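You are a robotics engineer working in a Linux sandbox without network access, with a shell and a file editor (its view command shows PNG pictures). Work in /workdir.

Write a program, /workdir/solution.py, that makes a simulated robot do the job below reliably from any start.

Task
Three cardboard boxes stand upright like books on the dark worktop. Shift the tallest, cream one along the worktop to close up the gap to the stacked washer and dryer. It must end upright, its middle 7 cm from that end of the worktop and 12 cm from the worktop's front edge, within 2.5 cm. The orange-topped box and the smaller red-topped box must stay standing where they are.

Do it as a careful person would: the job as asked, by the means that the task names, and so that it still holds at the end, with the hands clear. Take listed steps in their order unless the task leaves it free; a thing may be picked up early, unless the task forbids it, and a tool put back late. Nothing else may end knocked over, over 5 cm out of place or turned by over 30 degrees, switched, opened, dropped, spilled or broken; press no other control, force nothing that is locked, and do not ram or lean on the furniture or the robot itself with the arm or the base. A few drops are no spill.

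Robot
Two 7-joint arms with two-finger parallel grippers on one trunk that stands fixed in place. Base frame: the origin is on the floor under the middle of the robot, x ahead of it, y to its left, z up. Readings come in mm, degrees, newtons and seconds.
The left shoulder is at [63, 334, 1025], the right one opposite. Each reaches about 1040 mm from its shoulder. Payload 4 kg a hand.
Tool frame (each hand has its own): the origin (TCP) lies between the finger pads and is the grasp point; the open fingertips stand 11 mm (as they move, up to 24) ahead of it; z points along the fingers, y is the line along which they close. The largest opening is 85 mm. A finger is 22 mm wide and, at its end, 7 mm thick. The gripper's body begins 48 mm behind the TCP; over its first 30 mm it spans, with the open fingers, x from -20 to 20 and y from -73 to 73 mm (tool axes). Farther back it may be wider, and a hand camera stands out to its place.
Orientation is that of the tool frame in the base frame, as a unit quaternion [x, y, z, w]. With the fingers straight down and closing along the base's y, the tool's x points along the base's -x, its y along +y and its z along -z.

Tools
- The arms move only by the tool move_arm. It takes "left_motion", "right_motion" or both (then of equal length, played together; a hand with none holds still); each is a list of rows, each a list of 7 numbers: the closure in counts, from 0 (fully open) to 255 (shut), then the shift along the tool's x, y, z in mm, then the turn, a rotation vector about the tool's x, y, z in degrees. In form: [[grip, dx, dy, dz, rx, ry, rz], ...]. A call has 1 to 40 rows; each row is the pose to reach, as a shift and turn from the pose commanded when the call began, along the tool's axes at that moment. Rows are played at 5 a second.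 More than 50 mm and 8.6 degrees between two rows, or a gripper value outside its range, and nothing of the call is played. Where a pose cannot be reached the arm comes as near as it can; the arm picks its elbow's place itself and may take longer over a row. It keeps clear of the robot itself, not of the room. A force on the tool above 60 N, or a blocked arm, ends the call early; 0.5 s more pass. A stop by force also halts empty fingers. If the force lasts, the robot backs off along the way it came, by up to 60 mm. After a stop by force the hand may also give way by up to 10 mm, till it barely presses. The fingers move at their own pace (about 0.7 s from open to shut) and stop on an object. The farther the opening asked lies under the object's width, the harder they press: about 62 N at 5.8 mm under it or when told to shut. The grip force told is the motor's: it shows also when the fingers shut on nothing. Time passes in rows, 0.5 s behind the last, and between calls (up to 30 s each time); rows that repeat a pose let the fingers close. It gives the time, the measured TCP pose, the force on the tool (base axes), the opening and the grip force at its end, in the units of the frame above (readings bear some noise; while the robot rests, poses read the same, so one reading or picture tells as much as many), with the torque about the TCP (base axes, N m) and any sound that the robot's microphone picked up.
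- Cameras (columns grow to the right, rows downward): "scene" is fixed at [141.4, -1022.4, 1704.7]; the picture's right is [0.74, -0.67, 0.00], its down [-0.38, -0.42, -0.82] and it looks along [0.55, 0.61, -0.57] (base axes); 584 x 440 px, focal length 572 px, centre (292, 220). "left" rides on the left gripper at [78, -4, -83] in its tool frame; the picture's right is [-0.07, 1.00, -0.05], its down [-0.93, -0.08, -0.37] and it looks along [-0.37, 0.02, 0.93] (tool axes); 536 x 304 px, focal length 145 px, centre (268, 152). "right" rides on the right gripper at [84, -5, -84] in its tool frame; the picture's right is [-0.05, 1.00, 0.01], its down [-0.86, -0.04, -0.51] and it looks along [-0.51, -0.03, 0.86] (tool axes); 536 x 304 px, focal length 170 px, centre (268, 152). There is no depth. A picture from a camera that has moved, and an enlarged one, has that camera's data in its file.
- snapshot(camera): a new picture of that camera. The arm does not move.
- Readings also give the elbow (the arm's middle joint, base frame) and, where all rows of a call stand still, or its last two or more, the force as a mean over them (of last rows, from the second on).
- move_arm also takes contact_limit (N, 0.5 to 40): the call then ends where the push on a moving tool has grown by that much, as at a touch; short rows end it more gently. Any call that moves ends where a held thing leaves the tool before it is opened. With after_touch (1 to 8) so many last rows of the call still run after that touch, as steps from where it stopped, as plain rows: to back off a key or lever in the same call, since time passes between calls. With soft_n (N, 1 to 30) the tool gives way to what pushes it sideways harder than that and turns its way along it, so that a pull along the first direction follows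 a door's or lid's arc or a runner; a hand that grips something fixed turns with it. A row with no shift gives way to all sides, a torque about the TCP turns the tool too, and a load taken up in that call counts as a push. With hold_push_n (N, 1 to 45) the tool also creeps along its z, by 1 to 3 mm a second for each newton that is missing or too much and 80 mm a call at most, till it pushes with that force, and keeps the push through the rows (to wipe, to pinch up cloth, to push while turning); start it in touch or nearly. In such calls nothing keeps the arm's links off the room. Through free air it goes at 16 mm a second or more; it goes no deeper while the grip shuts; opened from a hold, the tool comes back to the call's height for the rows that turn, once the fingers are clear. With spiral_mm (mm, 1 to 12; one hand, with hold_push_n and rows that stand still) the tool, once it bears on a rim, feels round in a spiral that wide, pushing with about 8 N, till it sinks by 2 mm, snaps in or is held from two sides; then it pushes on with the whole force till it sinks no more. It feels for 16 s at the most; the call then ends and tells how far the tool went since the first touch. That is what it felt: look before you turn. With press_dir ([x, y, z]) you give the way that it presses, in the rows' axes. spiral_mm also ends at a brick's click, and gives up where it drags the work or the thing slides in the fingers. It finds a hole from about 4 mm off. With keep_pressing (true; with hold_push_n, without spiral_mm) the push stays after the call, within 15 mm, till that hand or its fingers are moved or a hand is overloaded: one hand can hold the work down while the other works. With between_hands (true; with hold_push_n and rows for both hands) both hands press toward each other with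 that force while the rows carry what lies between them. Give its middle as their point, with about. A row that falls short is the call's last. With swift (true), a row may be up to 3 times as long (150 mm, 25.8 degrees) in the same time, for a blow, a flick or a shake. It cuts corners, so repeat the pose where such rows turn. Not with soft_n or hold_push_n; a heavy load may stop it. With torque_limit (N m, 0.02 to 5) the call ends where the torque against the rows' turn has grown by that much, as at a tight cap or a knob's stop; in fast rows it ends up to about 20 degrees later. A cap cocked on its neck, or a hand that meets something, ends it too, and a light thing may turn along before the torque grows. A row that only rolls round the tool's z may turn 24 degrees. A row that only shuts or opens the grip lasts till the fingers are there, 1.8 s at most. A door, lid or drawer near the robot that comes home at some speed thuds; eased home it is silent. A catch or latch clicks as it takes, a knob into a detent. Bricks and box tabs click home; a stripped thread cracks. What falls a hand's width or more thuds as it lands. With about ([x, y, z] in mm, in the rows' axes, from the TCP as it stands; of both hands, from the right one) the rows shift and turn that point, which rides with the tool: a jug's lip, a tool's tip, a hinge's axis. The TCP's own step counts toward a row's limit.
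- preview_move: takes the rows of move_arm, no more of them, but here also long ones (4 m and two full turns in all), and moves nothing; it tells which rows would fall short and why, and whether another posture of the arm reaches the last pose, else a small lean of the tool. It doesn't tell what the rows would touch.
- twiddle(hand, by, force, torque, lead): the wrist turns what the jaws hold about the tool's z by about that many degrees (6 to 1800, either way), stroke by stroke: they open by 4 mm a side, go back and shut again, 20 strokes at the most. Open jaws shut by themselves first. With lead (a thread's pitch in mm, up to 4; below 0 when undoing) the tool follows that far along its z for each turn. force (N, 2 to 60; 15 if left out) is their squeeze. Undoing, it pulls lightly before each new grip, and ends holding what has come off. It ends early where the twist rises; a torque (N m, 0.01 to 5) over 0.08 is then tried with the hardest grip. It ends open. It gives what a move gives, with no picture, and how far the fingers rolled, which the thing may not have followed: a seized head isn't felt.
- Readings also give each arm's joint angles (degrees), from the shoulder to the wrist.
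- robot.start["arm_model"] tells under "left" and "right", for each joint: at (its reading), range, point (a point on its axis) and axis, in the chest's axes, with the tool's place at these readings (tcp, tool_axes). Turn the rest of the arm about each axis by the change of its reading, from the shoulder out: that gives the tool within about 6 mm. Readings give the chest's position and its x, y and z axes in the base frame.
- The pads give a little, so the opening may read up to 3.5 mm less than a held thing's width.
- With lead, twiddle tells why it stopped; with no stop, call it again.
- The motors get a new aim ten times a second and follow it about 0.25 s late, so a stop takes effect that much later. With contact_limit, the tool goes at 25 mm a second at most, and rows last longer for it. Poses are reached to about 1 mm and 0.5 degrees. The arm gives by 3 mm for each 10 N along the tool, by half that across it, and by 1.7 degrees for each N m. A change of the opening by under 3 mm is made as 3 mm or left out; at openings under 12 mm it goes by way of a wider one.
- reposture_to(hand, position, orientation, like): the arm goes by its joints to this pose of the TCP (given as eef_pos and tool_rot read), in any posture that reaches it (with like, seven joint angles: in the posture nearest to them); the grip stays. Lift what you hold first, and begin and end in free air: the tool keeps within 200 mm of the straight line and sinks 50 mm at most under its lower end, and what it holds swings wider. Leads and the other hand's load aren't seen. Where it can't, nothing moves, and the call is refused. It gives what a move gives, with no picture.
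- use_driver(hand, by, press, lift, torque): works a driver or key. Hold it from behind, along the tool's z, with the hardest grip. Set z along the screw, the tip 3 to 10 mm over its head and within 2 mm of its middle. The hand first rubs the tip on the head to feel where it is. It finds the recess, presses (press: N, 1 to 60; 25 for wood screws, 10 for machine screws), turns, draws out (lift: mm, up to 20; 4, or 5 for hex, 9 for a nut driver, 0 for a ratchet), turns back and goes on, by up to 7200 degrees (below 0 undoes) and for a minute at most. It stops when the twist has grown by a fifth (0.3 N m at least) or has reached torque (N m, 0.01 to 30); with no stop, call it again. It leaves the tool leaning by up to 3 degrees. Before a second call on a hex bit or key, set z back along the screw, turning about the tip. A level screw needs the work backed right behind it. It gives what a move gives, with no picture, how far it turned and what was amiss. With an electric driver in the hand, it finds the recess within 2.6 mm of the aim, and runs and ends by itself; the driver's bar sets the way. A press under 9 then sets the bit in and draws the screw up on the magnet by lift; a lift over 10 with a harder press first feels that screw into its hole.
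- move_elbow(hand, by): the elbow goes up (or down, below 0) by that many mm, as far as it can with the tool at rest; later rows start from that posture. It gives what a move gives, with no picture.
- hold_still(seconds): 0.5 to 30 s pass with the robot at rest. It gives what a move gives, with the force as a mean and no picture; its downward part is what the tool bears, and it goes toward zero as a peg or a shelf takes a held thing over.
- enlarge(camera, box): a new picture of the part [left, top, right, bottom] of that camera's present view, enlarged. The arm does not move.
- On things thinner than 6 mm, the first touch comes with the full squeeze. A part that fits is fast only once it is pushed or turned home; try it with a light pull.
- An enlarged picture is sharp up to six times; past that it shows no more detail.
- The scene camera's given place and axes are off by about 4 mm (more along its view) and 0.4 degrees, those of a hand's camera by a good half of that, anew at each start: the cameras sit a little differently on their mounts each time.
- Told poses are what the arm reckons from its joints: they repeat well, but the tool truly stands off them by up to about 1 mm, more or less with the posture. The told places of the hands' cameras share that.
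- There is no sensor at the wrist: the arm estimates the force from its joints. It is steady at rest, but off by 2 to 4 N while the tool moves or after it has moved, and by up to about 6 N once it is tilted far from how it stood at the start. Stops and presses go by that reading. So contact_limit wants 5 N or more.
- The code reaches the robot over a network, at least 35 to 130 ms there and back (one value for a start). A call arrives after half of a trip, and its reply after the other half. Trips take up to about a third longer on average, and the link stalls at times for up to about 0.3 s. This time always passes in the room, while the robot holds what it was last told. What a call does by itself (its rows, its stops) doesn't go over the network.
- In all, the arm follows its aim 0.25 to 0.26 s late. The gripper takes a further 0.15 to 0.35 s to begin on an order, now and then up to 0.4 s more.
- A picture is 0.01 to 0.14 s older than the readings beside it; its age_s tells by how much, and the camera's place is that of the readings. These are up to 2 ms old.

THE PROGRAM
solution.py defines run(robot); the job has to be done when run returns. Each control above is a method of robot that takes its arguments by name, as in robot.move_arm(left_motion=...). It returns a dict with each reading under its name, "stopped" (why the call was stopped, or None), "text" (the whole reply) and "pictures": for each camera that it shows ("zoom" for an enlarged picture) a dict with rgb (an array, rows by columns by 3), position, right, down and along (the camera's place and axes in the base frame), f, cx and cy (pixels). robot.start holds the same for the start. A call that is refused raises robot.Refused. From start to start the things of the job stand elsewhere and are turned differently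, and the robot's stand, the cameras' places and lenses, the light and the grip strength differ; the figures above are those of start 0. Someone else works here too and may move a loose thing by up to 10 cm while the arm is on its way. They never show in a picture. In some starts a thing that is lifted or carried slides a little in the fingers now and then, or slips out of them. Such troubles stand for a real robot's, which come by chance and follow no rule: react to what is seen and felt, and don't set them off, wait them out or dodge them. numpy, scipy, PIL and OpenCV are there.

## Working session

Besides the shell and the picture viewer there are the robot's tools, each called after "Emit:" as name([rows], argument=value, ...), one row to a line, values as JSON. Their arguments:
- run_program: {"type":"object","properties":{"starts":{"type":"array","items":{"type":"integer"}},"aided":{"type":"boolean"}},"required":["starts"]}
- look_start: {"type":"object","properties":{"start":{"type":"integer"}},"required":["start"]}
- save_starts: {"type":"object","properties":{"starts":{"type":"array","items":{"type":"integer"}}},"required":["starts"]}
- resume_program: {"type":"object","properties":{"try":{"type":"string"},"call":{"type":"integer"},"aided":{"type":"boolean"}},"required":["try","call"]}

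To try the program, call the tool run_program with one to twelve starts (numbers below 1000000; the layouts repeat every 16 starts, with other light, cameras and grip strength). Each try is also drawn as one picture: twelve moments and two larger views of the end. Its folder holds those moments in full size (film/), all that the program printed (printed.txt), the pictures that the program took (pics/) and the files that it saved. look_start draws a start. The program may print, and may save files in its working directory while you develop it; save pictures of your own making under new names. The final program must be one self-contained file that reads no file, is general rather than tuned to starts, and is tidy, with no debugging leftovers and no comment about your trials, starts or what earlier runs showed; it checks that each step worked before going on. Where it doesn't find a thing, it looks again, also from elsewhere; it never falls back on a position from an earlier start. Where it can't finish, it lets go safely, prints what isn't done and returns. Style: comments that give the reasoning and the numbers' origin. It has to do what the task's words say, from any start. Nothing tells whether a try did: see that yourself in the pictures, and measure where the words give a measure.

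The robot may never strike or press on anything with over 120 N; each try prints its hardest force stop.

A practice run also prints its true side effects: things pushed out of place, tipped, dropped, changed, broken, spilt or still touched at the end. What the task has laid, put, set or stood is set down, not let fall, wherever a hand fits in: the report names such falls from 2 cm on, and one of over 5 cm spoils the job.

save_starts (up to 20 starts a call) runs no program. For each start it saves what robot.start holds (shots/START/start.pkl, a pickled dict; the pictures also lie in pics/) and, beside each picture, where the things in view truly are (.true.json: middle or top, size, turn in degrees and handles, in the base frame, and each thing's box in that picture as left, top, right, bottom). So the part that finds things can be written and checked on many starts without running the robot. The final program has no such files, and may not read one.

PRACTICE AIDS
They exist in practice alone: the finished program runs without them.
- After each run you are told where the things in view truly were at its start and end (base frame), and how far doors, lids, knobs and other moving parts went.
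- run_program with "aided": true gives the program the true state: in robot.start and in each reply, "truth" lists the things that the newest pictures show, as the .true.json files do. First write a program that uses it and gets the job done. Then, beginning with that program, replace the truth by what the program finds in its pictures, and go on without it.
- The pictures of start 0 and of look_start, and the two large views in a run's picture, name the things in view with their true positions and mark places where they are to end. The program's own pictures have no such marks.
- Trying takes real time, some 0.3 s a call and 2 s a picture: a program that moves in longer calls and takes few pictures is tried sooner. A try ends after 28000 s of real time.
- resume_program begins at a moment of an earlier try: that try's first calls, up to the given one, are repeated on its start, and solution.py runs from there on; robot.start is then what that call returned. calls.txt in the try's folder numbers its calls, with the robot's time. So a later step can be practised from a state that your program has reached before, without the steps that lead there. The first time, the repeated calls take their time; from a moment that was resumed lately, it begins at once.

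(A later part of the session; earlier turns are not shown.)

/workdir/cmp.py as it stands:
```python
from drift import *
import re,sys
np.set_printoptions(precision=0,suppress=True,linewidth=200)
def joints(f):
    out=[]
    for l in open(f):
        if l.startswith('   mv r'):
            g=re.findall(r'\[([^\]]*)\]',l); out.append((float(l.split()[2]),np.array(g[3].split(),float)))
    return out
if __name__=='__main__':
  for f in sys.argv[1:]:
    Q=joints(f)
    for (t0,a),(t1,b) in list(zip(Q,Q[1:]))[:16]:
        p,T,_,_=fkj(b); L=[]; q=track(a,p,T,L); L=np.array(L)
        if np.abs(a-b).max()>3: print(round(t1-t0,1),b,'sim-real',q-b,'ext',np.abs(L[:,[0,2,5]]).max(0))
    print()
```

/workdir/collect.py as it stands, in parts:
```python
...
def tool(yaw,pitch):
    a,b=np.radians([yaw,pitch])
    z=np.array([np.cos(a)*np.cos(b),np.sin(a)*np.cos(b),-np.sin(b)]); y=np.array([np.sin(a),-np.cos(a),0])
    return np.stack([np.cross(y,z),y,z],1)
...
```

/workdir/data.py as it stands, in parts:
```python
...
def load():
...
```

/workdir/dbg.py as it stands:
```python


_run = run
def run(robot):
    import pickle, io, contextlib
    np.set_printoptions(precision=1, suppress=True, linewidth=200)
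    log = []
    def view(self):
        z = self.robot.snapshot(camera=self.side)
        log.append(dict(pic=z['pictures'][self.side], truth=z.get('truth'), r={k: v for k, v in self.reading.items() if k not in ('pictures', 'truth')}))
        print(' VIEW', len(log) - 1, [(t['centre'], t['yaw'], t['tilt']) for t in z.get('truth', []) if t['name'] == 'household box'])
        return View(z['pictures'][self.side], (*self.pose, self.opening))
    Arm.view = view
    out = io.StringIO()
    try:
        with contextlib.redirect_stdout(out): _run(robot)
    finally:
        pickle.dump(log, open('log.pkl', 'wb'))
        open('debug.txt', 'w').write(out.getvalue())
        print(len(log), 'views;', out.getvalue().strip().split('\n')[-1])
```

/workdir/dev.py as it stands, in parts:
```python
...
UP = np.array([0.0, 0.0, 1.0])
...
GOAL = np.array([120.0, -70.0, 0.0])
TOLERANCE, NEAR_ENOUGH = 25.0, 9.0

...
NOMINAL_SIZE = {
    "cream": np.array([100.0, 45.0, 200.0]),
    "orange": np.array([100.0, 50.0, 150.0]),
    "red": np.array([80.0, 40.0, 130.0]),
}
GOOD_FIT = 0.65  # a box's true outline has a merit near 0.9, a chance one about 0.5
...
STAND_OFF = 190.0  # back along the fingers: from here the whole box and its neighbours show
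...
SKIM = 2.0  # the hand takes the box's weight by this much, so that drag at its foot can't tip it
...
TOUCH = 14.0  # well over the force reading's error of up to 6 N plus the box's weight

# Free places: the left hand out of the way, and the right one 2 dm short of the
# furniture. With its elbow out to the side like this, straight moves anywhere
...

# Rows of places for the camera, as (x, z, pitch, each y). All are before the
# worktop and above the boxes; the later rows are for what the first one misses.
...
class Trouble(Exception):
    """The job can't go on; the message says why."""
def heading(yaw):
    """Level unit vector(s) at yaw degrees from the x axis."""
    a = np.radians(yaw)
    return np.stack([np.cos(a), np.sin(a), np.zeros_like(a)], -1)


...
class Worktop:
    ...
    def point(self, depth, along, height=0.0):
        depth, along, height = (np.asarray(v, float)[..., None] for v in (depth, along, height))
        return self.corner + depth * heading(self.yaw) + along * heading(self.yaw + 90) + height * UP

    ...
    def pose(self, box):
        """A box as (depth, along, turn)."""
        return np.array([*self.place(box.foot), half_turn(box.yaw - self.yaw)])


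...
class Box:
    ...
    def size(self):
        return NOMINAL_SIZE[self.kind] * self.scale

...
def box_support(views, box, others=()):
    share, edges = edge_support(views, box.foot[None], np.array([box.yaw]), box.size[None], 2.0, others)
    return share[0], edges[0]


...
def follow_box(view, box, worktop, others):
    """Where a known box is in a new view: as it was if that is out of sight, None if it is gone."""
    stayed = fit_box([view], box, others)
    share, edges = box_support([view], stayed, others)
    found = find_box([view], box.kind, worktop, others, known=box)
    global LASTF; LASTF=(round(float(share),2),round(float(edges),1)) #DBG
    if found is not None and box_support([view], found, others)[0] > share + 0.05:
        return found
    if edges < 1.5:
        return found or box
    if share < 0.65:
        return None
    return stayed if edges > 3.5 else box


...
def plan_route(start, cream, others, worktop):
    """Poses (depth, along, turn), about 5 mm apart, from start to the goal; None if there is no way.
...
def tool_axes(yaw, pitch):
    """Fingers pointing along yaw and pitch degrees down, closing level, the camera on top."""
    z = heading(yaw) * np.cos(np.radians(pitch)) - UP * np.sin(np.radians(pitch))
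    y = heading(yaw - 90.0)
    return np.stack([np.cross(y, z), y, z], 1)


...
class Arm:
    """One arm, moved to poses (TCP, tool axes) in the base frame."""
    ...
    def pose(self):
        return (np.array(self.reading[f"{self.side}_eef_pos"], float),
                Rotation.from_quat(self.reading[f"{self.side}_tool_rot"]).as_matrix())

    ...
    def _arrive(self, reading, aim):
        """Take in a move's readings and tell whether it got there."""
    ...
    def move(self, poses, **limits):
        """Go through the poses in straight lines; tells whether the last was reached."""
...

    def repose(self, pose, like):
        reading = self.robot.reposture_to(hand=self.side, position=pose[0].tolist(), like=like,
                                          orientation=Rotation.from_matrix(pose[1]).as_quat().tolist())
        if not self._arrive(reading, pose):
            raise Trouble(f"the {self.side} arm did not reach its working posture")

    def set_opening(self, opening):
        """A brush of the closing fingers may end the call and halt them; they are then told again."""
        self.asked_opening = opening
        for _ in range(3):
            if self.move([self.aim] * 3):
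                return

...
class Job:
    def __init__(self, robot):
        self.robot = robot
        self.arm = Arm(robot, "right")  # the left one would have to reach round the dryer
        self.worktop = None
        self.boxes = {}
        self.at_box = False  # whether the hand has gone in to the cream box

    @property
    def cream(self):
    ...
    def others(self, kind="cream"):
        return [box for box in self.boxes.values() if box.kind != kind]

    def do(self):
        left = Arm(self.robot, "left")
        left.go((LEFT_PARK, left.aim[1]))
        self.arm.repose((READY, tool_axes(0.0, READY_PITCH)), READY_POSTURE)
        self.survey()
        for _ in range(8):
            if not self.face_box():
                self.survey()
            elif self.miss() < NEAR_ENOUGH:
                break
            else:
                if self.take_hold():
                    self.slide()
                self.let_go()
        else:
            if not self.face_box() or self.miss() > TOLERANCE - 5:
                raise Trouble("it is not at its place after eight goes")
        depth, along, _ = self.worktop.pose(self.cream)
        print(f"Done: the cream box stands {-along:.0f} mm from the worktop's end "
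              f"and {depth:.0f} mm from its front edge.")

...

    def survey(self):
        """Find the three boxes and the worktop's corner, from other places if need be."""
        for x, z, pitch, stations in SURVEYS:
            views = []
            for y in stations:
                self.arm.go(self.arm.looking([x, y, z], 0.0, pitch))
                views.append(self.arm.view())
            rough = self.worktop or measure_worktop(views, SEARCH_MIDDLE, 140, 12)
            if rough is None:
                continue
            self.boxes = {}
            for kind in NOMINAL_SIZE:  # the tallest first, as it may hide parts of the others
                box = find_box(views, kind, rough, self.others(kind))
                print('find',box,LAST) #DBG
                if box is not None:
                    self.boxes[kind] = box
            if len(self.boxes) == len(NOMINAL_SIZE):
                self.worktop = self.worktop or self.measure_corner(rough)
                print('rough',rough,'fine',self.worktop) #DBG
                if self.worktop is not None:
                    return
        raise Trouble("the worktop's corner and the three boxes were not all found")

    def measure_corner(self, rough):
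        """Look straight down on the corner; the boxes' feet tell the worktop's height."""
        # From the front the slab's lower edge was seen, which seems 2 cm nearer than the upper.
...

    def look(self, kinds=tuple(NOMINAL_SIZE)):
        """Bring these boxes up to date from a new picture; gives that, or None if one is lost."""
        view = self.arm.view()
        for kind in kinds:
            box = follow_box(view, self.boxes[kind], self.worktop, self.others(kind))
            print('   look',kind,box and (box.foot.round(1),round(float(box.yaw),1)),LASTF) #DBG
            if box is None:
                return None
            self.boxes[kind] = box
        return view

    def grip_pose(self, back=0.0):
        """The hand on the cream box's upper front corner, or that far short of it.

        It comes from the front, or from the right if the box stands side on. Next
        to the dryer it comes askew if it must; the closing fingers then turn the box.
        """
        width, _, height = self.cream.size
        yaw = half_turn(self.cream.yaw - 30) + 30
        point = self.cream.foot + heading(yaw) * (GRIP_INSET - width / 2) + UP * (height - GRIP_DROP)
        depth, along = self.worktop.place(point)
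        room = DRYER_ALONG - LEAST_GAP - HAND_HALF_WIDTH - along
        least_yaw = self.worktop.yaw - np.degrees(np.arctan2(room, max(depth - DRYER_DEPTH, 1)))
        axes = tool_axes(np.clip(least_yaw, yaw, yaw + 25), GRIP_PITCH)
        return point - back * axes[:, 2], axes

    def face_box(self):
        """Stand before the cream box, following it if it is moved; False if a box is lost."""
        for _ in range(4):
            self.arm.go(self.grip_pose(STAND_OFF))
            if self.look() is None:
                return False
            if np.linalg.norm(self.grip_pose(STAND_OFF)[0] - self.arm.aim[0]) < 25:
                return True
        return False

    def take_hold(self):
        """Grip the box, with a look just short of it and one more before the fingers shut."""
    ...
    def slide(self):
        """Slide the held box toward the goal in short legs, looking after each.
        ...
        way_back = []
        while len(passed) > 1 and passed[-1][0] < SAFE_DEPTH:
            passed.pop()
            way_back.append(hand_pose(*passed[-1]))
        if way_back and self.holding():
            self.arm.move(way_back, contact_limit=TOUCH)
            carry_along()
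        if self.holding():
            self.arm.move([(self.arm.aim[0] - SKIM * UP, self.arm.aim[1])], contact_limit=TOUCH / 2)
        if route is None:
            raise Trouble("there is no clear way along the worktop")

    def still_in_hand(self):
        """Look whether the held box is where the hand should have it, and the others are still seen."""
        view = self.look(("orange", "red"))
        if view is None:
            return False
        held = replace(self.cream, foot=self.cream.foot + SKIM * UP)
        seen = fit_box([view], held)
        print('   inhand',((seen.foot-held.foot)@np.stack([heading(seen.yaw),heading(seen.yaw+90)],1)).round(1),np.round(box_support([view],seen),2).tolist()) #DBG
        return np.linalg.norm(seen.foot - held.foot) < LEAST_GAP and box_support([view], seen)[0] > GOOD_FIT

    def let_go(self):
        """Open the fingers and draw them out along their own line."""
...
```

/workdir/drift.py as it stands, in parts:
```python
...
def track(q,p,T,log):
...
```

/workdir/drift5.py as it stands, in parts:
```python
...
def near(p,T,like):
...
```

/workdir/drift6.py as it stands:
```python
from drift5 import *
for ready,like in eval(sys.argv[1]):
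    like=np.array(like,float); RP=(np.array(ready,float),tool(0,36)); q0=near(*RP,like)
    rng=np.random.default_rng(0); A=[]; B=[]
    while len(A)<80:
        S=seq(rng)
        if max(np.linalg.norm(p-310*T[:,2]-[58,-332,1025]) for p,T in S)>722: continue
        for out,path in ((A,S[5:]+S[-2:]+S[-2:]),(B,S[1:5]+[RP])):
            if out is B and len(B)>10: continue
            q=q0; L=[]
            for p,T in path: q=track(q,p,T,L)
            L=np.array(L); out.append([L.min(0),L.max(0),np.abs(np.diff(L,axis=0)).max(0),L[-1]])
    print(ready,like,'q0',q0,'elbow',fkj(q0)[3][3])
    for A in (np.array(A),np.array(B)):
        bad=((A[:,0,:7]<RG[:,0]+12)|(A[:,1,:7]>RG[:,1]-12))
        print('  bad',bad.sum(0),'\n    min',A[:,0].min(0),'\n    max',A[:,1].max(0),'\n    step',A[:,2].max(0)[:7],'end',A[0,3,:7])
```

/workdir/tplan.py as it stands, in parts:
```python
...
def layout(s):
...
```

```bash
cd /workdir && cat > drift8.py <<'EOF'
from drift5 import *
import dev as D, tplan
def path(s):
    W,B=tplan.layout(s); c=B['cream']; r=D.plan_route(W.pose(c),c,[B['orange'],B['red']],W)
    def g(p,back=0):
        T=tool(W.yaw+p[2],30); return W.point(p[0],p[1],c.size[2]-14)-34*D.heading(W.yaw+p[2])-back*T[:,2],T
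    return [g(r[0],190)]+[g(p) for p in r[::6]]+[g(r[-1]),g(r[-1],190)]
P=[path(s) for s in range(16)]
for mode,like in eval(sys.argv[1]):
    like=np.array(like,float); A=[]
    for S in P:
        p,T=S[0]
        if mode=='safe': p=np.array([400,min(p[1],-100),1215.])
        if isinstance(mode,tuple): p=np.array(mode,float); T=tool(0,35)
        q=q0=near(p,T,like); L=[]
        for p,T in S: q=track(q,p,T,L)
        L=np.array(L)[:,:7]; sv=min(np.linalg.svd(fkj(x)[2])[1][-1] for x in L)
        A.append([L[:,1].min(),np.abs(L[:,5]).min(),*np.abs(L).max(0),np.abs(np.diff(L,axis=0)).max(),1000*sv])
    A=np.array(A); print(mode,like,q0,'\n minJ2',A[:,0],'\n minJ6',A[:,1],'\n max',A[:,2:9].max(0),'step',A[:,9].max().round(),'sv',A[:,10].min().round())
EOF
(python drift8.py "[('at',[40,120,60,100,-30,50,30]),('safe',[40,120,60,100,-30,50,30]),((400,-100,1215),[100,45,130,106,-60,60,30]),((400,-100,1215),[100,60,140,106,-70,70,30]),((420,-330,1215),[85,45,160,119,-66,89,72])]" > a.txt & python drift8.py "[('at',[-40,120,-90,100,80,70,-70]),('safe',[-60,60,-130,110,70,70,-70]),((400,-100,1215),[-34,18,-121,106,70,86,-95]),((450,-100,1215),[-20,22,-105,100,75,88,-95])]" > b.txt; wait; cat a.txt b.txt)
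```

```text
at [ 40. 120.  60. 100. -30.  50.  30.] [ 92.  55. 119. 101. -67.  49.  21.] 
 minJ2 [53. 53. 55. 56. 51. 61. 50. 48. 51. 54. 45. 33. 52. 63. 51. 40.] 
 minJ6 [30. 51. 44. 46. 41. 40. 51. 42. 47. 50. 54. 18. 51. 37. 29. 36.] 
 max [101.  79. 147. 127. 113.  89.  91.] step 46.0 sv 60.0
safe [ 40. 120.  60. 100. -30.  50.  30.] [114.  67. 152. 113. -56.  70.  21.] 
 minJ2 [59. 52. 56. 57. 58. 69. 49. 52. 48. 52. 43. 59. 50. 71. 64. 50.] 
 minJ6 [44. 49. 46. 48. 49. 51. 49. 48. 49. 48. 52. 47. 49. 53. 46. 47.] 
 max [113.  82. 166. 127. 115.  96.  87.] step 30.0 sv 85.0
(400, -100, 1215) [100.  45. 130. 106. -60.  60.  30.] [119.  60. 146. 109. -54.  70.  20.] 
 minJ2 [ 53.  29.  42.  47.  51.  61.  26.  39.  26.  28. -58.  59.  19.  62.  61.  45.] 
 minJ6 [32. 18. 29. 32. 41. 53. 17. 34. 20. 20.  0. 47.  6. 55. 48. 41.] 
 max [275.  83. 265. 127. 212.  85. 182.] step 30.0 sv 20.0
(400, -100, 1215) [100.  60. 140. 106. -70.  70.  30.] [112.  65. 151. 109. -60.  79.  26.] 
 minJ2 [61. 45. 55. 57. 60. 65. 41. 50. 42. 44.  8. 65. 39. 66. 65. 56.] 
 minJ6 [46. 39. 44. 47. 50. 59. 37. 44. 38. 39.  1. 54. 32. 63. 56. 53.] 
 max [112.  88. 152. 127. 136.  90. 107.] step 26.0 sv 39.0
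(420, -330, 1215) [ 85.  45. 160. 119. -66.  89.  72.] [ 85.  45. 162. 120. -66.  89.  72.] 
 minJ2 [46. 46. 46. 47. 46. 47. 46. 46. 46. 46. 40. 47. 46. 48. 47. 47.] 
 minJ6 [59. 57. 55. 64. 58. 66. 53. 53. 50. 53. 43. 63. 52. 76. 65. 64.] 
 max [ 97.  95. 162. 127. 132. 102.  90.] step 22.0 sv 85.0
at [-40. 120. -90. 100.  80.  70. -70.] [ -15.   45. -102.   98.  104.   98.  -91.] 
 minJ2 [49. 51. 49. 45. 49. 53. 55. 54. 55. 52. 57. 52. 54. 50. 47. 45.] 
 minJ6 [80. 83. 69. 83. 70. 77. 75. 69. 70. 76. 82. 54. 82. 86. 71. 66.] 
 max [ 65.  73. 144. 125. 133. 126. 108.] step 16.0 sv 90.0
safe [ -60.   60. -130.  110.   70.   70.  -70.] [ -57.   12. -135.  111.   69.   82. -100.] 
 minJ2 [ 19.  38.  29.  23.  12. -57.  41.  36.  43.  39.  53. -54.  43. -44. -54. -50.] 
 minJ6 [60. 66. 50. 62. 48. 30. 61. 57. 61. 67. 71.  0. 68. 24.  8.  0.] 
 max [171.  68. 194. 125. 124. 101. 102.] step 37.0 sv 44.0
(400, -100, 1215) [ -34.   18. -121.  106.   70.   86.  -95.] [ -34.   18. -121.  106.   70.   86.  -95.] 
 minJ2 [ 19.  19.  19.  19.  18.   9.  20.  19.  19.  19.  20.   6.  19. -48.   7.  18.] 
 minJ6 [66. 75. 57. 72. 57. 67. 66. 60. 65. 73. 85. 27. 78. 19. 53. 35.] 
 max [118.  75. 146. 125. 133. 108. 103.] step 19.0 sv 12.0
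(450, -100, 1215) [ -20.   22. -105.  100.   75.   88.  -95.] [ -25.   24. -112.  104.   77.   88.  -93.] 
 minJ2 [25. 25. 25. 25. 25. 23. 26. 25. 25. 25. 26. 22. 25. 20. 22. 25.] 
 minJ6 [70. 77. 60. 76. 61. 70. 69. 62. 66. 74. 85. 35. 79. 74. 60. 47.] 
 max [ 63.  75. 145. 125. 133. 112. 110.] step 16.0 sv 89.0
```

```bash
cd /workdir && (python drift8.py "[((450,-100,1215),[106,70,150,103,-70,80,20]),((450,-100,1215),[104,76,155,103,-75,88,25]),((460,-150,1215),[104,68,150,110,-70,80,30])]" > a.txt & python drift6.py "[((450,-100,1215),[106,70,150,103,-70,80,20]),((450,-100,1215),[104,76,155,103,-75,88,25])]" > b.txt; wait; cat a.txt b.txt)
```

```text
(450, -100, 1215) [106.  70. 150. 103. -70.  80.  20.] [103.  64. 148. 106. -67.  80.  29.] 
 minJ2 [63. 50. 59. 61. 63. 65. 46. 55. 48. 50. 27. 66. 46. 67. 66. 60.] 
 minJ6 [52. 47. 49. 54. 54. 61. 45. 49. 45. 46. 22. 56. 42. 66. 58. 57.] 
 max [103.  89. 149. 127. 124.  92.  97.] step 25.0 sv 70.0
(450, -100, 1215) [104.  76. 155. 103. -75.  88.  25.] [ 97.  68. 152. 106. -72.  88.  31.] 
 minJ2 [68. 56. 65. 66. 67. 69. 53. 61. 55. 56. 38. 69. 52. 70. 69. 67.] 
 minJ6 [60. 56. 55. 62. 58. 65. 54. 55. 51. 53. 39. 61. 52. 71. 63. 63.] 
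 max [ 97.  92. 152. 127. 129.  96.  91.] step 23.0 sv 85.0
(460, -150, 1215) [104.  68. 150. 110. -70.  80.  30.] [100.  61. 149. 110. -68.  79.  38.] 
 minJ2 [61. 51. 59. 60. 61. 62. 47. 55. 49. 51. 29. 62. 47. 63. 62. 61.] 
 minJ6 [52. 48. 49. 55. 54. 61. 46. 49. 46. 47. 25. 57. 43. 66. 59. 57.] 
 max [100.  89. 150. 127. 124.  92.  96.] step 25.0 sv 81.0
(450, -100, 1215) [106.  70. 150. 103. -70.  80.  20.] q0 [103.  64. 147. 105. -67.  81.  28.] elbow [  -6.   44. 1208.]
  bad [2 0 2 0 2 0 2] 
    min [   4.  -62.   20.   26. -301.  -53.  -39.  -17. -504. 1039.] 
    max [ 279.   87.  283.  126.  -48.   86.  274.  409.   89. 1446.] 
    step [17.  4. 17.  7. 10.  5. 11.] end [101.  66. 123.  93. -71.  59.  11.]
  bad [0 0 0 0 0 0 0] 
    min [  54.   -1.  104.   32.  -80.   63.   -3.  -22. -335. 1184.] 
    max [ 105.   67.  159.  119.  -44.  102.   86.  266.   54. 1446.] 
    step [5. 2. 3. 8. 2. 2. 4.] end [103.  63. 147. 105. -66.  80.  28.]
(450, -100, 1215) [104.  76. 155. 103. -75.  88.  25.] q0 [ 97.  67. 152. 105. -71.  89.  31.] elbow [  30.   58. 1185.]
  bad [1 0 0 0 0 0 0] 
    min [   7.  -51.   39.   26. -147.  -80.  -39.  -10. -540. 1015.] 
    max [ 195.   91.  156.  127.  -53.   92.  107.  422.   89. 1446.] 
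    step [6. 3. 8. 7. 4. 4. 5.] end [ 97.  71. 129.  93. -78.  66.  12.]
  bad [0 0 0 0 0 1 0] 
    min [  53.   -1.  111.   32.  -87.   63.   -2.   17. -336. 1160.] 
    max [  99.   71.  155.  119.  -44.  105.   87.  279.   68. 1446.] 
    step [4. 2. 3. 8. 2. 1. 4.] end [ 97.  67. 152. 105. -71.  89.  31.]
```

```bash
cd /workdir && python - <<'EOF'
s=open('dev.py').read()
def rep(a,b):
    global s
    assert s.count(a)==1,(s.count(a),a)
    s=s.replace(a,b)
i=s.index('# Free places: the left'); j=s.index('# Rows of places')
s=s[:i]+'''# Free places, well short of the furniture. With the right elbow swung in over the
# trunk like this, straight moves over the worktop keep the upper arm off the
# vertical and the wrist bent, so that no joint has to flip or meets its limit.
LEFT_PARK = np.array([330.0, 480.0, 1180.0])
READY = np.array([450.0, -100.0, 1215.0])
READY_POSTURE = [97, 68, 152, 106, -72, 88, 31]

'''+s[j:]
i=s.index('    def do(self):'); j=s.index('    def survey(self)')
s=s[:i]+'''    def do(self):
        Arm(self.robot, "left").go((LEFT_PARK, tool_axes(240.0, 90.0)))  # swung out about its shoulder
        self.arm.repose(READY_POSE, READY_POSTURE)
        for go in range(10):
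            if self.box_missing:
                self.survey()
            if not self.face_box():
                continue
            depth, along, _ = self.worktop.pose(self.cream)
            # Each go asks a little less, in case a neighbour keeps the box off the very spot.
            if np.hypot(depth - GOAL[0], along - GOAL[1]) < min(NEAR_ENOUGH + 2 * go, TOLERANCE - 5):
                print(f"Done: the cream box stands {-along:.0f} mm from the worktop's end "
                      f"and {depth:.0f} mm from its front edge.")
                return
            if self.take_hold():
                self.slide()
            self.let_go()
        raise Trouble("it was not seen at its place after ten goes")

'''+s[j:]
rep('''        self.arm.repose(READY_POSE, READY_POSTURE)''','''        self.arm.repose(self.ready, READY_POSTURE)''')
rep('TOLERANCE, NEAR_ENOUGH = 25.0, 9.0','TOLERANCE, NEAR_ENOUGH = 25.0, 7.0')
rep('''        self.boxes = {}
        self.at_box''','''        self.boxes = {}
        self.box_missing = True
        self.missed_at = {}  # for each box, where it was last looked for in vain
        self.at_box''')
rep('''        self.worktop = None
''','''        self.ready = READY, tool_axes(0.0, 35.0)
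        self.worktop = None
''')
rep('''                if self.worktop is not None:
                    return
''','''                if self.worktop is not None:
                    self.box_missing = False
                    self.arm.go(self.ready)
                    self.arm.repose(self.ready, READY_POSTURE)  # the elbow wanders on long sweeps
                    return
''')
i=s.index('    def look(self'); j=s.index('    def grip_pose')
s=s[:i]+'''    def look(self, kinds=tuple(NOMINAL_SIZE)):
        """Bring these boxes up to date from a new picture; gives that, or None if one is missing.

        A neighbour that was missed before, and that the survey then found unmoved,
        only shows badly from here.
        """
        view = self.arm.view()
        for kind in kinds:
            expected = self.boxes[kind]
            box = follow_box(view, expected, self.worktop, self.others(kind))
            print('   look',kind,box and (box.foot.round(1),round(float(box.yaw),1)),LASTF) #DBG
            if box is not None:
                self.boxes[kind] = box
            elif kind == "cream" or np.linalg.norm(self.missed_at.get(kind, np.inf) - expected.foot) > 15:
                self.box_missing, self.missed_at[kind] = True, expected.foot
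                return None
        return view

'''+s[j:]
rep('''    if share < 0.65:
        return None
''','''    if (0.75 - share) * edges > 0.7:  # an edge or so may be lost in shade, however few are in sight
        return None
''')
rep('box_support([view], seen)[0] > GOOD_FIT','box_support([view], seen)[0] > 0.45')
rep('''            self.arm.move([(self.arm.aim[0] - SKIM * UP, self.arm.aim[1])], contact_limit=TOUCH / 2)''','''            # Down until the worktop bears it; the extra millimetre is the arm's inaccuracy.
            self.arm.move([(self.arm.aim[0] - (SKIM + 1) * UP, self.arm.aim[1])], contact_limit=TOUCH / 2)''')
open('dev.py','w').write(s)
EOF
cat dev.py dbg.py > solution.py
cat > rep.py <<'EOF'
import sys,glob,re,pickle,numpy as np
from cmp import joints
F=pickle.load(open('frames.pkl','rb'))
for d in sorted(glob.glob(f'runs/{sys.argv[1]}_*'),key=lambda d:int(d.split('start')[1])):
    s=int(d.split('start')[1]); t=open(d+'/debug.txt').read(); L=t.split('\n')
    V=[eval(l.split(' ',3)[3]) for l in L if l.startswith(' VIEW')]
    Q=np.array([q for _,q in joints(d+'/debug.txt')])[7:]
    sq=[float(x) for x in re.findall(r' w [\d.]+ ([\d.]+)',t)]
    ih=np.array([[*map(float,a.split()),float(b)] for a,b in re.findall(r'inhand \[([^\]]*)\] \[([\d.]+)',t)]+[[0,0,1]])
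    E=np.array([np.array(re.findall(r'\[([^\]]*)\]',l)[1].split(),float) for l in L if l.startswith('   mv r')])
    moved=[(i,k,round(np.linalg.norm(np.subtract(a[k][0],b[k][0])))) for i,(a,b) in enumerate(zip(V,V[1:])) if len(a)==len(b)==3 for k in range(3) if np.linalg.norm(np.subtract(a[k][0],b[k][0]))>2 and (k>0 or i<6)]
    c,a=F[s%16]; e=''
    if V[-1]:
        z=(complex(*V[-1][0][0][:2])-complex(*c[:2]))*np.exp(-1j*np.radians(a))-complex(119.3,-70); e=(round(z.real),round(z.imag))
    print(s,'err',e,'moved',moved,'None',t.count(' None '),'stops',t.count('stopped'),'sq',max(sq),'inhand',np.abs(ih[:,:2]).max().round(1),ih[:,2].min(),'poserr',np.abs(E).max(),'J2',Q[:,1].min(),'J6',Q[:,5].min(),Q[:,5].max(),'gap',min(map(float,re.findall(r'gap ([-\d.]+)',t)),default=None))
EOF
```

```text
(no output)
```

Emit:
run_program(starts=[12,0,2,5,10,13,15,7], aided=true)

```text
start 12: the program ran to its end; ended at 4 s after 2 calls; force stops 0; side effects: none; picture: runs/009_start12/film.png
truly, at the start (base frame, mm): household box middle [731.0, -369.0, 1000.0], turned -8.0 degrees; dark worktop top [768.0, -276.0, 906.0], turned -88.0 degrees; household box middle [674.0, 60.0, 977.0], turned -32.0 degrees; household box middle [810.0, -680.0, 967.0], turned -135.0 degrees; washing machine power button middle [615.0, 310.0, 838.0], slid to -0.0 (shut 0.0, open 3.0); washing machine start button middle [615.0, 310.0, 791.0], slid to -0.0 (shut 0.0, open 3.0)
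truly, at the end (base frame, mm): household box middle [731.0, -369.0, 1000.0], turned -8.0 degrees; dark worktop top [768.0, -276.0, 906.0], turned -88.0 degrees; household box middle [674.0, 60.0, 977.0], turned -32.0 degrees; household box middle [810.0, -680.0, 967.0], turned -135.0 degrees; tumble dryer door middle [620.0, 578.0, 1382.0], turned to 0.0 degrees (shut 0.0, open 115.0); tumble dryer condenser door middle [616.0, 690.0, 993.0], turned to 0.0 degrees (shut 0.0, open 110.0)
truly, parts that move: washing machine power button slides from 0 (shut) to 3 (open) mm: -0 at the start, -0 to -0 on the way, -0 at the end; washing machine start button slides from 0 (shut) to 3 (open) mm: -0 at the start, -0 to -0 on the way, -0 at the end; tumble dryer door turns from 0 (shut) to 115 (open) degrees: 0 at the start, 0 to 0 on the way, 0 at the end; tumble dryer condenser door turns from 0 (shut) to 110 (open) degrees: 0 at the start, 0 to 0 on the way, 0 at the end
0 views; Not done: the cream box has not been shifted to the washer, because it found no way there; nothing moved.

start 0: the program ran to its end; ended at 3 s after 2 calls; force stops 0; side effects: none; picture: runs/009_start0/film.png
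truly, at the start (base frame, mm): household box middle [827.0, -385.0, 997.0], turned -23.0 degrees; dark worktop top [792.0, -330.0, 904.0], turned -92.0 degrees; household box middle [840.0, 3.0, 974.0], turned 169.0 degrees; household box middle [717.0, -475.0, 964.0], turned -171.0 degrees
truly, at the end (base frame, mm): household box middle [827.0, -385.0, 997.0], turned -23.0 degrees; dark worktop top [792.0, -330.0, 904.0], turned -92.0 degrees; household box middle [840.0, 3.0, 974.0], turned 169.0 degrees; household box middle [717.0, -475.0, 964.0], turned -171.0 degrees; tumble dryer door middle [693.0, 531.0, 1379.0], turned to 0.0 degrees (shut 0.0, open 115.0); tumble dryer condenser door middle [696.0, 643.0, 991.0], turned to 0.0 degrees (shut 0.0, open 110.0)
truly, parts that move: tumble dryer door turns from 0 (shut) to 115 (open) degrees: 0 at the start, 0 to 0 on the way, 0 at the end; tumble dryer condenser door turns from 0 (shut) to 110 (open) degrees: 0 at the start, 0 to 0 on the way, 0 at the end
0 views; Not done: the cream box has not been shifted to the washer, because it found no way there; nothing moved.

start 2: the program ran to its end; ended at 4 s after 2 calls; force stops 0; side effects: none; picture: runs/009_start2/film.png
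truly, at the start (base frame, mm): household box middle [771.0, -384.0, 997.0], turned -18.0 degrees; dark worktop top [815.0, -294.0, 902.0], turned -86.0 degrees; household box middle [754.0, -95.0, 973.0], turned -41.0 degrees; household box middle [858.0, -460.0, 964.0], turned 150.0 degrees
truly, at the end (base frame, mm): household box middle [771.0, -384.0, 997.0], turned -18.0 degrees; dark worktop top [815.0, -294.0, 902.0], turned -86.0 degrees; household box middle [754.0, -95.0, 973.0], turned -41.0 degrees; household box middle [858.0, -460.0, 964.0], turned 150.0 degrees; tumble dryer door middle [633.0, 553.0, 1378.0], turned to 0.0 degrees (shut 0.0, open 115.0); tumble dryer condenser door middle [625.0, 665.0, 990.0], turned to 0.0 degrees (shut 0.0, open 110.0)
truly, parts that move: tumble dryer door turns from 0 (shut) to 115 (open) degrees: 0 at the start, 0 to 0 on the way, 0 at the end; tumble dryer condenser door turns from 0 (shut) to 110 (open) degrees: 0 at the start, 0 to 0 on the way, 0 at the end
0 views; Not done: the cream box has not been shifted to the washer, because it found no way there; nothing moved.

start 5: the program ran to its end; ended at 3 s after 2 calls; force stops 0; side effects: none; picture: runs/009_start5/film.png
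truly, at the start (base frame, mm): household box middle [844.0, -209.0, 997.0], turned -34.0 degrees; dark worktop top [820.0, -403.0, 904.0], turned -95.0 degrees; household box middle [870.0, -60.0, 974.0], turned 17.0 degrees; household box middle [880.0, -551.0, 965.0], turned -60.0 degrees
truly, at the end (base frame, mm): household box middle [844.0, -209.0, 997.0], turned -34.0 degrees; dark worktop top [820.0, -403.0, 904.0], turned -95.0 degrees; household box middle [870.0, -60.0, 974.0], turned 17.0 degrees; household box middle [880.0, -551.0, 965.0], turned -60.0 degrees
0 views; Not done: the cream box has not been shifted to the washer, because it found no way there; nothing moved.

start 10: the program ran to its end; ended at 3 s after 2 calls; force stops 0; side effects: none; picture: runs/009_start10/film.png
truly, at the start (base frame, mm): household box middle [684.0, -341.0, 1001.0], turned 3.0 degrees; dark worktop top [806.0, -353.0, 904.0], turned -89.0 degrees; household box middle [876.0, -111.0, 976.0], turned -77.0 degrees; household box middle [712.0, -465.0, 967.0], turned -47.0 degrees
truly, at the end (base frame, mm): household box middle [684.0, -341.0, 1001.0], turned 3.0 degrees; dark worktop top [806.0, -353.0, 904.0], turned -89.0 degrees; household box middle [876.0, -111.0, 976.0], turned -77.0 degrees; household box middle [712.0, -465.0, 967.0], turned -47.0 degrees; tumble dryer door middle [659.0, 501.0, 1380.0], turned to 0.0 degrees (shut 0.0, open 115.0); tumble dryer condenser door middle [655.0, 613.0, 991.0], turned to 0.0 degrees (shut 0.0, open 110.0)
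truly, parts that move: tumble dryer door turns from 0 (shut) to 115 (open) degrees: 0 at the start, 0 to 0 on the way, 0 at the end; tumble dryer condenser door turns from 0 (shut) to 110 (open) degrees: 0 at the start, 0 to 0 on the way, 0 at the end
0 views; Not done: the cream box has not been shifted to the washer, because it found no way there; nothing moved.

start 13: the program ran to its end; ended at 3 s after 2 calls; force stops 0; side effects: none; picture: runs/009_start13/film.png
truly, at the start (base frame, mm): household box middle [671.0, -54.0, 998.0], turned -25.0 degrees; dark worktop top [753.0, -420.0, 899.0], turned -95.0 degrees; household box middle [672.0, -240.0, 973.0], turned -113.0 degrees; household box middle [668.0, -578.0, 963.0], turned -117.0 degrees
truly, at the end (base frame, mm): household box middle [671.0, -54.0, 998.0], turned -25.0 degrees; dark worktop top [753.0, -420.0, 899.0], turned -95.0 degrees; household box middle [672.0, -240.0, 973.0], turned -113.0 degrees; household box middle [668.0, -578.0, 963.0], turned -117.0 degrees; tumble dryer door middle [710.0, 446.0, 1374.0], turned to 0.0 degrees (shut 0.0, open 115.0); tumble dryer condenser door middle [720.0, 557.0, 986.0], turned to 0.0 degrees (shut 0.0, open 110.0)
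truly, parts that move: tumble dryer door turns from 0 (shut) to 115 (open) degrees: 0 at the start, 0 to 0 on the way, 0 at the end; tumble dryer condenser door turns from 0 (shut) to 110 (open) degrees: 0 at the start, 0 to 0 on the way, 0 at the end
0 views; Not done: the cream box has not been shifted to the washer, because it found no way there; nothing moved.

start 15: the program ran to its end; ended at 3 s after 2 calls; force stops 0; side effects: none; picture: runs/009_start15/film.png
truly, at the start (base frame, mm): household box middle [804.0, -168.0, 1012.0], turned -8.0 degrees; dark worktop top [775.0, -315.0, 915.0], turned -90.0 degrees; household box middle [787.0, -43.0, 988.0], turned 23.0 degrees; household box middle [684.0, -750.0, 978.0], turned 150.0 degrees; washing machine power button middle [638.0, 275.0, 847.0], slid to -0.0 (shut 0.0, open 3.0); washing machine start button middle [638.0, 275.0, 800.0], slid to -0.0 (shut 0.0, open 3.0)
truly, at the end (base frame, mm): household box middle [804.0, -168.0, 1012.0], turned -8.0 degrees; dark worktop top [775.0, -315.0, 915.0], turned -90.0 degrees; household box middle [787.0, -43.0, 988.0], turned 23.0 degrees; household box middle [684.0, -750.0, 978.0], turned 150.0 degrees; tumble dryer door middle [650.0, 542.0, 1391.0], turned to 0.0 degrees (shut 0.0, open 115.0); tumble dryer condenser door middle [649.0, 654.0, 1003.0], turned to 0.0 degrees (shut 0.0, open 110.0)
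truly, parts that move: washing machine power button slides from 0 (shut) to 3 (open) mm: -0 at the start, -0 to -0 on the way, -0 at the end; washing machine start button slides from 0 (shut) to 3 (open) mm: -0 at the start, -0 to -0 on the way, -0 at the end; tumble dryer door turns from 0 (shut) to 115 (open) degrees: 0 at the start, 0 to 0 on the way, 0 at the end; tumble dryer condenser door turns from 0 (shut) to 110 (open) degrees: 0 at the start, 0 to 0 on the way, 0 at the end
0 views; Not done: the cream box has not been shifted to the washer, because it found no way there; nothing moved.

start 7: the program ran to its end; ended at 3 s after 2 calls; force stops 0; side effects: none; picture: runs/009_start7/film.png
truly, at the start (base frame, mm): household box middle [848.0, -368.0, 1000.0], turned -12.0 degrees; household box middle [745.0, -250.0, 977.0], turned -93.0 degrees; household box middle [884.0, -562.0, 968.0], turned -48.0 degrees; washing machine power button middle [668.0, 313.0, 839.0], slid to -0.0 (shut 0.0, open 3.0); washing machine start button middle [668.0, 313.0, 792.0], slid to -0.0 (shut 0.0, open 3.0)
truly, at the end (base frame, mm): household box middle [848.0, -368.0, 1000.0], turned -12.0 degrees; household box middle [745.0, -250.0, 977.0], turned -93.0 degrees; household box middle [884.0, -562.0, 968.0], turned -48.0 degrees; tumble dryer door middle [660.0, 581.0, 1383.0], turned to 0.0 degrees (shut 0.0, open 115.0); tumble dryer condenser door middle [650.0, 693.0, 994.0], turned to 0.0 degrees (shut 0.0, open 110.0)
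truly, parts that move: washing machine power button slides from 0 (shut) to 3 (open) mm: -0 at the start, -0 to -0 on the way, -0 at the end; washing machine start button slides from 0 (shut) to 3 (open) mm: -0 at the start, -0 to -0 on the way, -0 at the end; tumble dryer door turns from 0 (shut) to 115 (open) degrees: 0 at the start, 0 to 0 on the way, 0 at the end; tumble dryer condenser door turns from 0 (shut) to 110 (open) degrees: 0 at the start, 0 to 0 on the way, 0 at the end
0 views; Not done: the cream box has not been shifted to the washer, because it found no way there; nothing moved.
```

```bash
cd /workdir && python rep.py 009
```

```text
Traceback (most recent call last):
  File "/workdir/rep.py", line 13, in <module>
    if V[-1]:
       ~^^^^
IndexError: list index out of range
```

```bash
cd /workdir
python - <<'EOF'
from drift5 import *
import pickle
def dev(q0,q1):
    P=np.array([fkj(q0+(q1-q0)*t)[0] for t in np.linspace(0,1,21)]); a,b=P[0],P[-1]
    t=np.clip((P-a)@(b-a)/max((b-a)@(b-a),1),0,1)
    return np.linalg.norm(P-a-t[:,None]*(b-a),axis=1).max(),min(a[2],b[2])-P[:,2].min(),P[:,0].max()
Q0=[np.array(pickle.load(open(f'shots/{s}/start.pkl','rb'))['right_joint angles']) for s in range(16)]
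q=np.array([97,68,152,106,-72,88,31.]); p,T,_,_=fkj(q)
print(np.array([dev(a,q) for a in Q0]).T)
for p1,yaw in (((450,-330,1215),0),((450,-450,1215),0),((470,-520,1215),-10),((470,-600,1215),-20),((470,-600,1215),-10),((470,-600,1215),0)):
    q1=track(q,np.array(p1,float),tool(yaw,35),[]); print(p1,yaw,q1,fkj(q1)[3][3],np.array([dev(a,q1) for a in Q0]).max(0))
EOF
```

```text
[[213. 162. 122. 214. 202. 201. 200. 185. 127. 268. 123. 193. 204. 244. 193. 201.]
 [155. 158. 113. 163. 187. 195. 183. 134.  73. 267. 114. 172. 157. 234. 188. 185.]
 [508. 464. 452. 507. 477. 475. 477. 502. 452. 490. 452. 478. 505. 488. 491. 477.]]
(450, -330, 1215) 0 [ 89.  43. 156. 118. -67.  80.  69.] [  82.  -43. 1333.] [216. 209. 464.]
(450, -450, 1215) 0 [ 83.  25. 154. 115. -65.  75.  82.] [ 100. -151. 1404.] [172. 166. 475.]
(470, -520, 1215) -10 [ 72.  23. 143. 112. -67.  67.  77.] [ 127. -176. 1411.] [175. 164. 510.]
(470, -600, 1215) -20 [ 62.  19. 133. 108. -65.  58.  72.] [ 140. -214. 1422.] [175. 154. 537.]
(470, -600, 1215) -10 [ 69.   9. 136. 105. -61.  60.  78.] [ 101. -269. 1440.] [136. 120. 528.]
(470, -600, 1215) 0 [ 76.   1. 140. 101. -56.  64.  84.] [  79. -322. 1445.] [112.  93. 516.]
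```

```bash
cd /workdir && python - <<'EOF'
from drift5 import *
import pickle
def dev(q0,q1):
    P=np.array([fkj(q0+(q1-q0)*t)[0] for t in np.linspace(0,1,21)]); a,b=P[0],P[-1]
    t=np.clip((P-a)@(b-a)/max((b-a)@(b-a),1),0,1)
    return np.linalg.norm(P-a-t[:,None]*(b-a),axis=1).max(),min(a[2],b[2])-P[:,2].min(),P[:,0].max()
Q0=[np.array(pickle.load(open(f'shots/{s}/start.pkl','rb'))['right_joint angles']) for s in range(16)]
q=np.array([-34,18,-121,106,70,86,-95.]); p,T,_,_=fkj(q)
print(np.array([dev(a,q) for a in Q0]).T)
print('planar',np.array([dev(a,np.array([0,-30,0,120,0,35,0.])) for a in Q0]).max(0))
for p1,yaw,pi in (((400,-100,1300),0,35),((400,-100,1300),30,35),((400,-100,1250),30,50),((400,-100,1280),20,50),((400,-100,1330),0,35),((400,-150,1330),10,40)):
    q1=track(q,np.array(p1,float),tool(yaw,pi),[]); print(p1,yaw,pi,q1,fkj(q1)[3][3],np.array([dev(a,q1) for a in Q0]).max(0))
EOF
```

```text
[[109.  79.  60. 104.  73.  84.  75. 114.  83.  18.  49.  75. 113.   6.  23.  72.]
 [ 36.  68.  52.  40.  61.  69.  59.  58.   0.   1.  45.  48.  59.   0.  12.  60.]
 [442. 404. 403. 442. 404. 405. 404. 444. 400. 413. 401. 404. 444. 424. 426. 404.]]
planar [ 50.  44. 440.]
(400, -100, 1300) 0 35 [ -35.   17. -125.   91.   69.   95.  -82.] [ 150. -411. 1428.] [120.  36. 453.]
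(400, -100, 1300) 30 35 [ -37.   40. -145.   99.   76.   92.  -63.] [ 262. -503. 1351.] [186. 103. 463.]
(400, -100, 1250) 30 50 [ -32.   39. -135.   93.   65.   95.  -58.] [ 271. -482. 1356.] [158. 105. 450.]
(400, -100, 1280) 20 50 [ -31.   31. -131.   85.   64.   98.  -62.] [ 233. -454. 1388.] [143.  61. 454.]
(400, -100, 1330) 0 35 [ -34.   16. -124.   85.   69.   97.  -78.] [ 144. -405. 1431.] [122.  23. 457.]
(400, -150, 1330) 10 40 [ -40.   29. -141.   87.   72.  103.  -68.] [ 205. -472. 1394.] [142.  48. 449.]
```

```bash
cd /workdir && python - <<'EOF'
s=open('dev.py').read()
def rep(a,b):
    global s
    assert s.count(a)==1,(s.count(a),a)
    s=s.replace(a,b)
i=s.index('# Free places, well short'); j=s.index('# Rows of places')
s=s[:i]+'''# Free places, 2 dm short of the furniture. The right arm begins with its elbow
# a little to the outside, from where its joints' ranges cover the whole worktop.
LEFT_PARK = np.array([330.0, 480.0, 1180.0])
READY = np.array([400.0, -100.0, 1300.0])
READY_POSTURE = [-35, 17, -125, 91, 69, 95, -82]
# With the upper arm near the vertical, small moves of the hand whirl the shoulder
# about. At this height of the elbow it leans by 45 degrees.
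ELBOW_HEIGHT = 1320.0

'''+s[j:]
rep('''        self.arm.repose(self.ready, READY_POSTURE)
        for go''','''        self.arm.repose((READY, tool_axes(0.0, 35.0)), READY_POSTURE)
        for go''')
rep('''        self.ready = READY, tool_axes(0.0, 35.0)
''','')
rep('''                    self.arm.go(self.ready)
                    self.arm.repose(self.ready, READY_POSTURE)  # the elbow wanders on long sweeps
''','')
i=s.index('    def repose('); j=s.index('    def set_opening')
s=s[:i]+'''    def repose(self, pose, posture):
        """Go to a pose by the joints, in that posture if the robot finds a way to it."""
        goal = dict(hand=self.side, position=pose[0].tolist(),
                    orientation=Rotation.from_matrix(pose[1]).as_quat().tolist())
        try:
            reading = self.robot.reposture_to(**goal, like=posture)
        except self.robot.Refused:
            print('REFUSED posture') #DBG
            reading = self.robot.reposture_to(**goal)
        if not self._arrive(reading, pose):
            raise Trouble(f"the {self.side} arm did not reach its working posture")

    def lower_elbow(self, height):
        excess = self.reading[f"{self.side}_elbow"][2] - height
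        if excess > 20:
            self._arrive(self.robot.move_elbow(hand=self.side, by=-excess), self.aim)

'''+s[j:]
rep('''            self.arm.go(self.grip_pose(STAND_OFF))
''','''            self.arm.go(self.grip_pose(STAND_OFF))
            self.arm.lower_elbow(ELBOW_HEIGHT)
''')
open('dev.py','w').write(s)
EOF
cat dev.py dbg.py > solution.py
```

```text
(no output)
```

Emit:
run_program(starts=[12], aided=true)

```text
start 12: the program ran to its end; ended at 87 s after 40 calls; force stops 0; side effects: none; picture: runs/010_start12/film.png
truly, at the start (base frame, mm): household box middle [731.0, -369.0, 1000.0], turned -8.0 degrees; dark worktop top [768.0, -276.0, 906.0], turned -88.0 degrees; household box middle [674.0, 60.0, 977.0], turned -32.0 degrees; household box middle [810.0, -680.0, 967.0], turned -135.0 degrees; washing machine power button middle [615.0, 310.0, 838.0], slid to -0.0 (shut 0.0, open 3.0); washing machine start button middle [615.0, 310.0, 791.0], slid to -0.0 (shut 0.0, open 3.0)
truly, at the end (base frame, mm): household box middle [740.0, 181.0, 1000.0], turned 2.0 degrees; dark worktop top [768.0, -276.0, 906.0], turned -88.0 degrees; household box middle [674.0, 60.0, 977.0], turned -32.0 degrees; household box middle [810.0, -680.0, 967.0], turned -135.0 degrees; washing machine power button middle [615.0, 310.0, 838.0], slid to -0.0 (shut 0.0, open 3.0); tumble dryer door middle [620.0, 578.0, 1382.0], turned to 0.0 degrees (shut 0.0, open 115.0); tumble dryer condenser door middle [616.0, 690.0, 993.0], turned to 0.0 degrees (shut 0.0, open 110.0); washing machine start button middle [615.0, 310.0, 791.0], slid to -0.0 (shut 0.0, open 3.0); mini oven door middle [908.0, -36.0, 1118.0], turned to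 0.0 degrees (shut 0.0, open 86.0)
truly, parts that move: washing machine power button slides from 0 (shut) to 3 (open) mm: -0 at the start, -0 to -0 on the way, -0 at the end; washing machine start button slides from 0 (shut) to 3 (open) mm: -0 at the start, -0 to -0 on the way, -0 at the end; tumble dryer door turns from 0 (shut) to 115 (open) degrees: 0 at the start, 0 to 0 on the way, 0 at the end; tumble dryer condenser door turns from 0 (shut) to 110 (open) degrees: 0 at the start, 0 to 0 on the way, 0 at the end; mini oven temperature dial turns from 0 (shut) to 240 (open) degrees: 0 at the start, 0 to 0 on the way, 0 at the end; mini oven function dial turns from 0 (shut) to 140 (open) degrees: 0 at the start, 0 to 0 on the way, 0 at the end; mini oven door turns from 0 (shut) to 86 (open) degrees: 0 at the start, 0 to 0 on the way, 0 at the end; mini oven timer dial turns from 0 (shut) to 240 (open) degrees: 0 at the start, 0 to 0 on the way, 0 at the end
15 views; Done: the cream box stands 70 mm from the worktop's end and 121 mm from its front edge.
```

```bash
cd /workdir && python rep.py 010; grep " mv " runs/010_start12/debug.txt | cut -c1-260
```

```text
12 err (-5, -3) moved [] None 0 stops 0 sq 32.2 inhand 1.0 0.94 poserr 1.4 J2 53.0 J6 68.0 101.0 gap 22.0
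   mv l 2.8 [ 328.8  480.2 1180.4] [-1.2  0.2  0.4] 0.49 F [-0.6, -0.9, -0.1] w 85.2 0.1 [-27.  -1.   3.  83.  -0.  98. 149.]  
   mv r 9.6 [ 400.1 -100.4 1300. ] [ 0.1 -0.4  0. ] 0.32 F [0.4, -0.4, -0.4] w 85.2 0.0 [ -35.   17. -125.   91.   69.   95.  -82.]  
   mv r 13.2 [ 471.2 -597.8 1214.8] [ 0.4 -1.  -0. ] 0.32 F [-0.8, 3.1, -1.3] w 85.2 0.0 [ -86.   74. -149.   99.   83.   93.  -25.]  
   mv r 15.4 [ 470.4 -326.1 1214.4] [-0.4  0.7 -0.4] 0.34 F [0.4, 0.4, 0.8] w 85.2 0.1 [ -71.   46. -143.  115.   79.   86.  -70.]  
   mv r 17.9 [ 471.1  -56.8 1215.4] [ 0.3 -0.   0.6] 0.26 F [-0.4, 1.4, 2.8] w 85.2 0.2 [-51.  -8. -99.  97.  42.  50. -69.]  
   mv r 27.3 [ 614.9   67.9 1199.3] [-0.2  0.3  0.1] 0.07 F [-0.8, 1.9, -0.2] w 85.2 0.1 [-122.  -35. -136.   45.  -15.   73.  -17.]  
   mv r 31.2 [ 540.7 -342.4 1169.9] [0.2 0.3 0.2] 0.38 F [0.5, 1.7, -1.0] w 85.2 0.1 [ -99.   20. -123.  120.   81.   37.  -80.]  
   mv r 33.6 [ 540.7 -342.3 1169.8] [0.2 0.4 0.1] 0.3 F [0.3, 0.8, -0.7] w 85.2 0.0 [ -65.   45. -124.  120.   95.   78.  -84.]  
   mv r 39.6 [ 637.8 -358.  1111.8] [-0.3 -0.2 -0.4] 0.12 F [-0.2, -1.1, 2.2] w 85.2 0.0 [ -55.   53. -105.  116.  110.   71.  -84.]  
   mv r 43.8 [ 702.4 -365.5 1074.9] [0.1 0.3 0.2] 0.18 F [0.5, 1.2, -0.4] w 85.2 0.0 [-49.  59. -96. 109. 118.  68. -82.]  
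   mv r 46.1 [ 702.4 -365.5 1074.9] [0.1 0.3 0.2] 0.15 F [0.4, 1.3, -0.4] w 48.0 0.1 [-49.  59. -96. 109. 118.  68. -82.]  
   mv r 47.5 [ 702.3 -365.6 1075. ] [-0.   0.2  0.3] 0.25 F [-0.6, 1.1, -0.6] w 41.5 31.8 [-49.  59. -96. 109. 118.  68. -83.]  
   mv r 51.5 [ 700.5 -290.8 1075.8] [ 0.2  0.7 -0.9] 0.24 F [0.0, 0.2, -3.3] w 41.5 32.2 [-40.  57. -95. 108. 118.  72. -86.]  
   mv r 55.7 [ 697.9 -216.5 1075.6] [-0.1  0.  -1.1] 0.24 F [0.8, -0.3, -3.5] w 41.5 31.6 [-28.  56. -91. 106. 117.  78. -92.]  
   mv r 59.9 [ 695.9 -141.9 1075.9] [ 0.2 -0.4 -0.8] 0.24 F [-1.5, -1.2, -5.0] w 41.5 31.8 [-15.  55. -87. 100. 116.  83. -95.]  
   mv r 64.6 [ 728.7  -65.  1075.9] [ 0.3  0.5 -0.8] 0.24 F [-0.1, -0.4, -5.2] w 41.5 32.0 [ -2.  58. -82.  86. 118.  84. -91.]  
   mv r 69.0 [ 776.3    2.3 1075.3] [ 0.2 -0.2 -1.4] 0.28 F [1.1, -0.1, -4.2] w 41.5 31.5 [  5.  62. -80.  72. 119.  75. -81.]  
   mv r 73.1 [ 778.6   77.8 1075.4] [-0.3  0.2 -1.3] 0.27 F [-0.4, 0.1, -2.6] w 41.5 32.0 [ 16.  65. -78.  59. 120.  76. -78.]  
   mv r 77.9 [ 726.1  150.9 1076.5] [-0.5 -0.1 -0.2] 0.27 F [2.7, 1.3, -4.4] w 41.5 31.9 [ 27.  65. -76.  54. 120.  81. -80.]  
   mv r 80.7 [ 710.8  180.5 1076.4] [ 0.1 -0.  -0.3] 0.21 F [-0.6, 1.0, -4.2] w 41.5 31.8 [ 32.  66. -75.  50. 122.  82. -80.]  
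   mv r 81.5 [ 710.9  180.4 1074.8] [ 0.2 -0.1  1.1] 0.11 F [-0.9, 1.3, -3.1] w 41.5 31.6 [ 32.  66. -75.  50. 122.  82. -80.]  
   mv r 83.2 [ 711.   180.5 1073.5] [ 0.3 -0.  -0.2] 0.11 F [0.2, -0.1, 0.1] w 69.1 0.1 [ 32.  66. -75.  50. 122.  82. -80.]  
   mv r 84.4 [ 646.1  178.  1111.4] [ 0.3 -0.6  0.2] 0.14 F [3.3, 2.5, -1.5] w 69.1 0.0 [ 32.  61. -78.  58. 119.  90. -84.]  
   mv r 85.7 [ 546.2  174.4 1169.1] [-0.  -1.1  0.4] 0.14 F [-0.6, 1.7, 0.3] w 85.2 0.1 [ 36.  54. -80.  65. 114. 101. -88.]  
   mv r 86.5 [ 547.   175.7 1170. ] [0.4 0.2 0.3] 0.1 F [0.1, 1.1, -0.7] w 85.2 0.1 [ 37.  54. -80.  64. 114. 101. -87.]  
```

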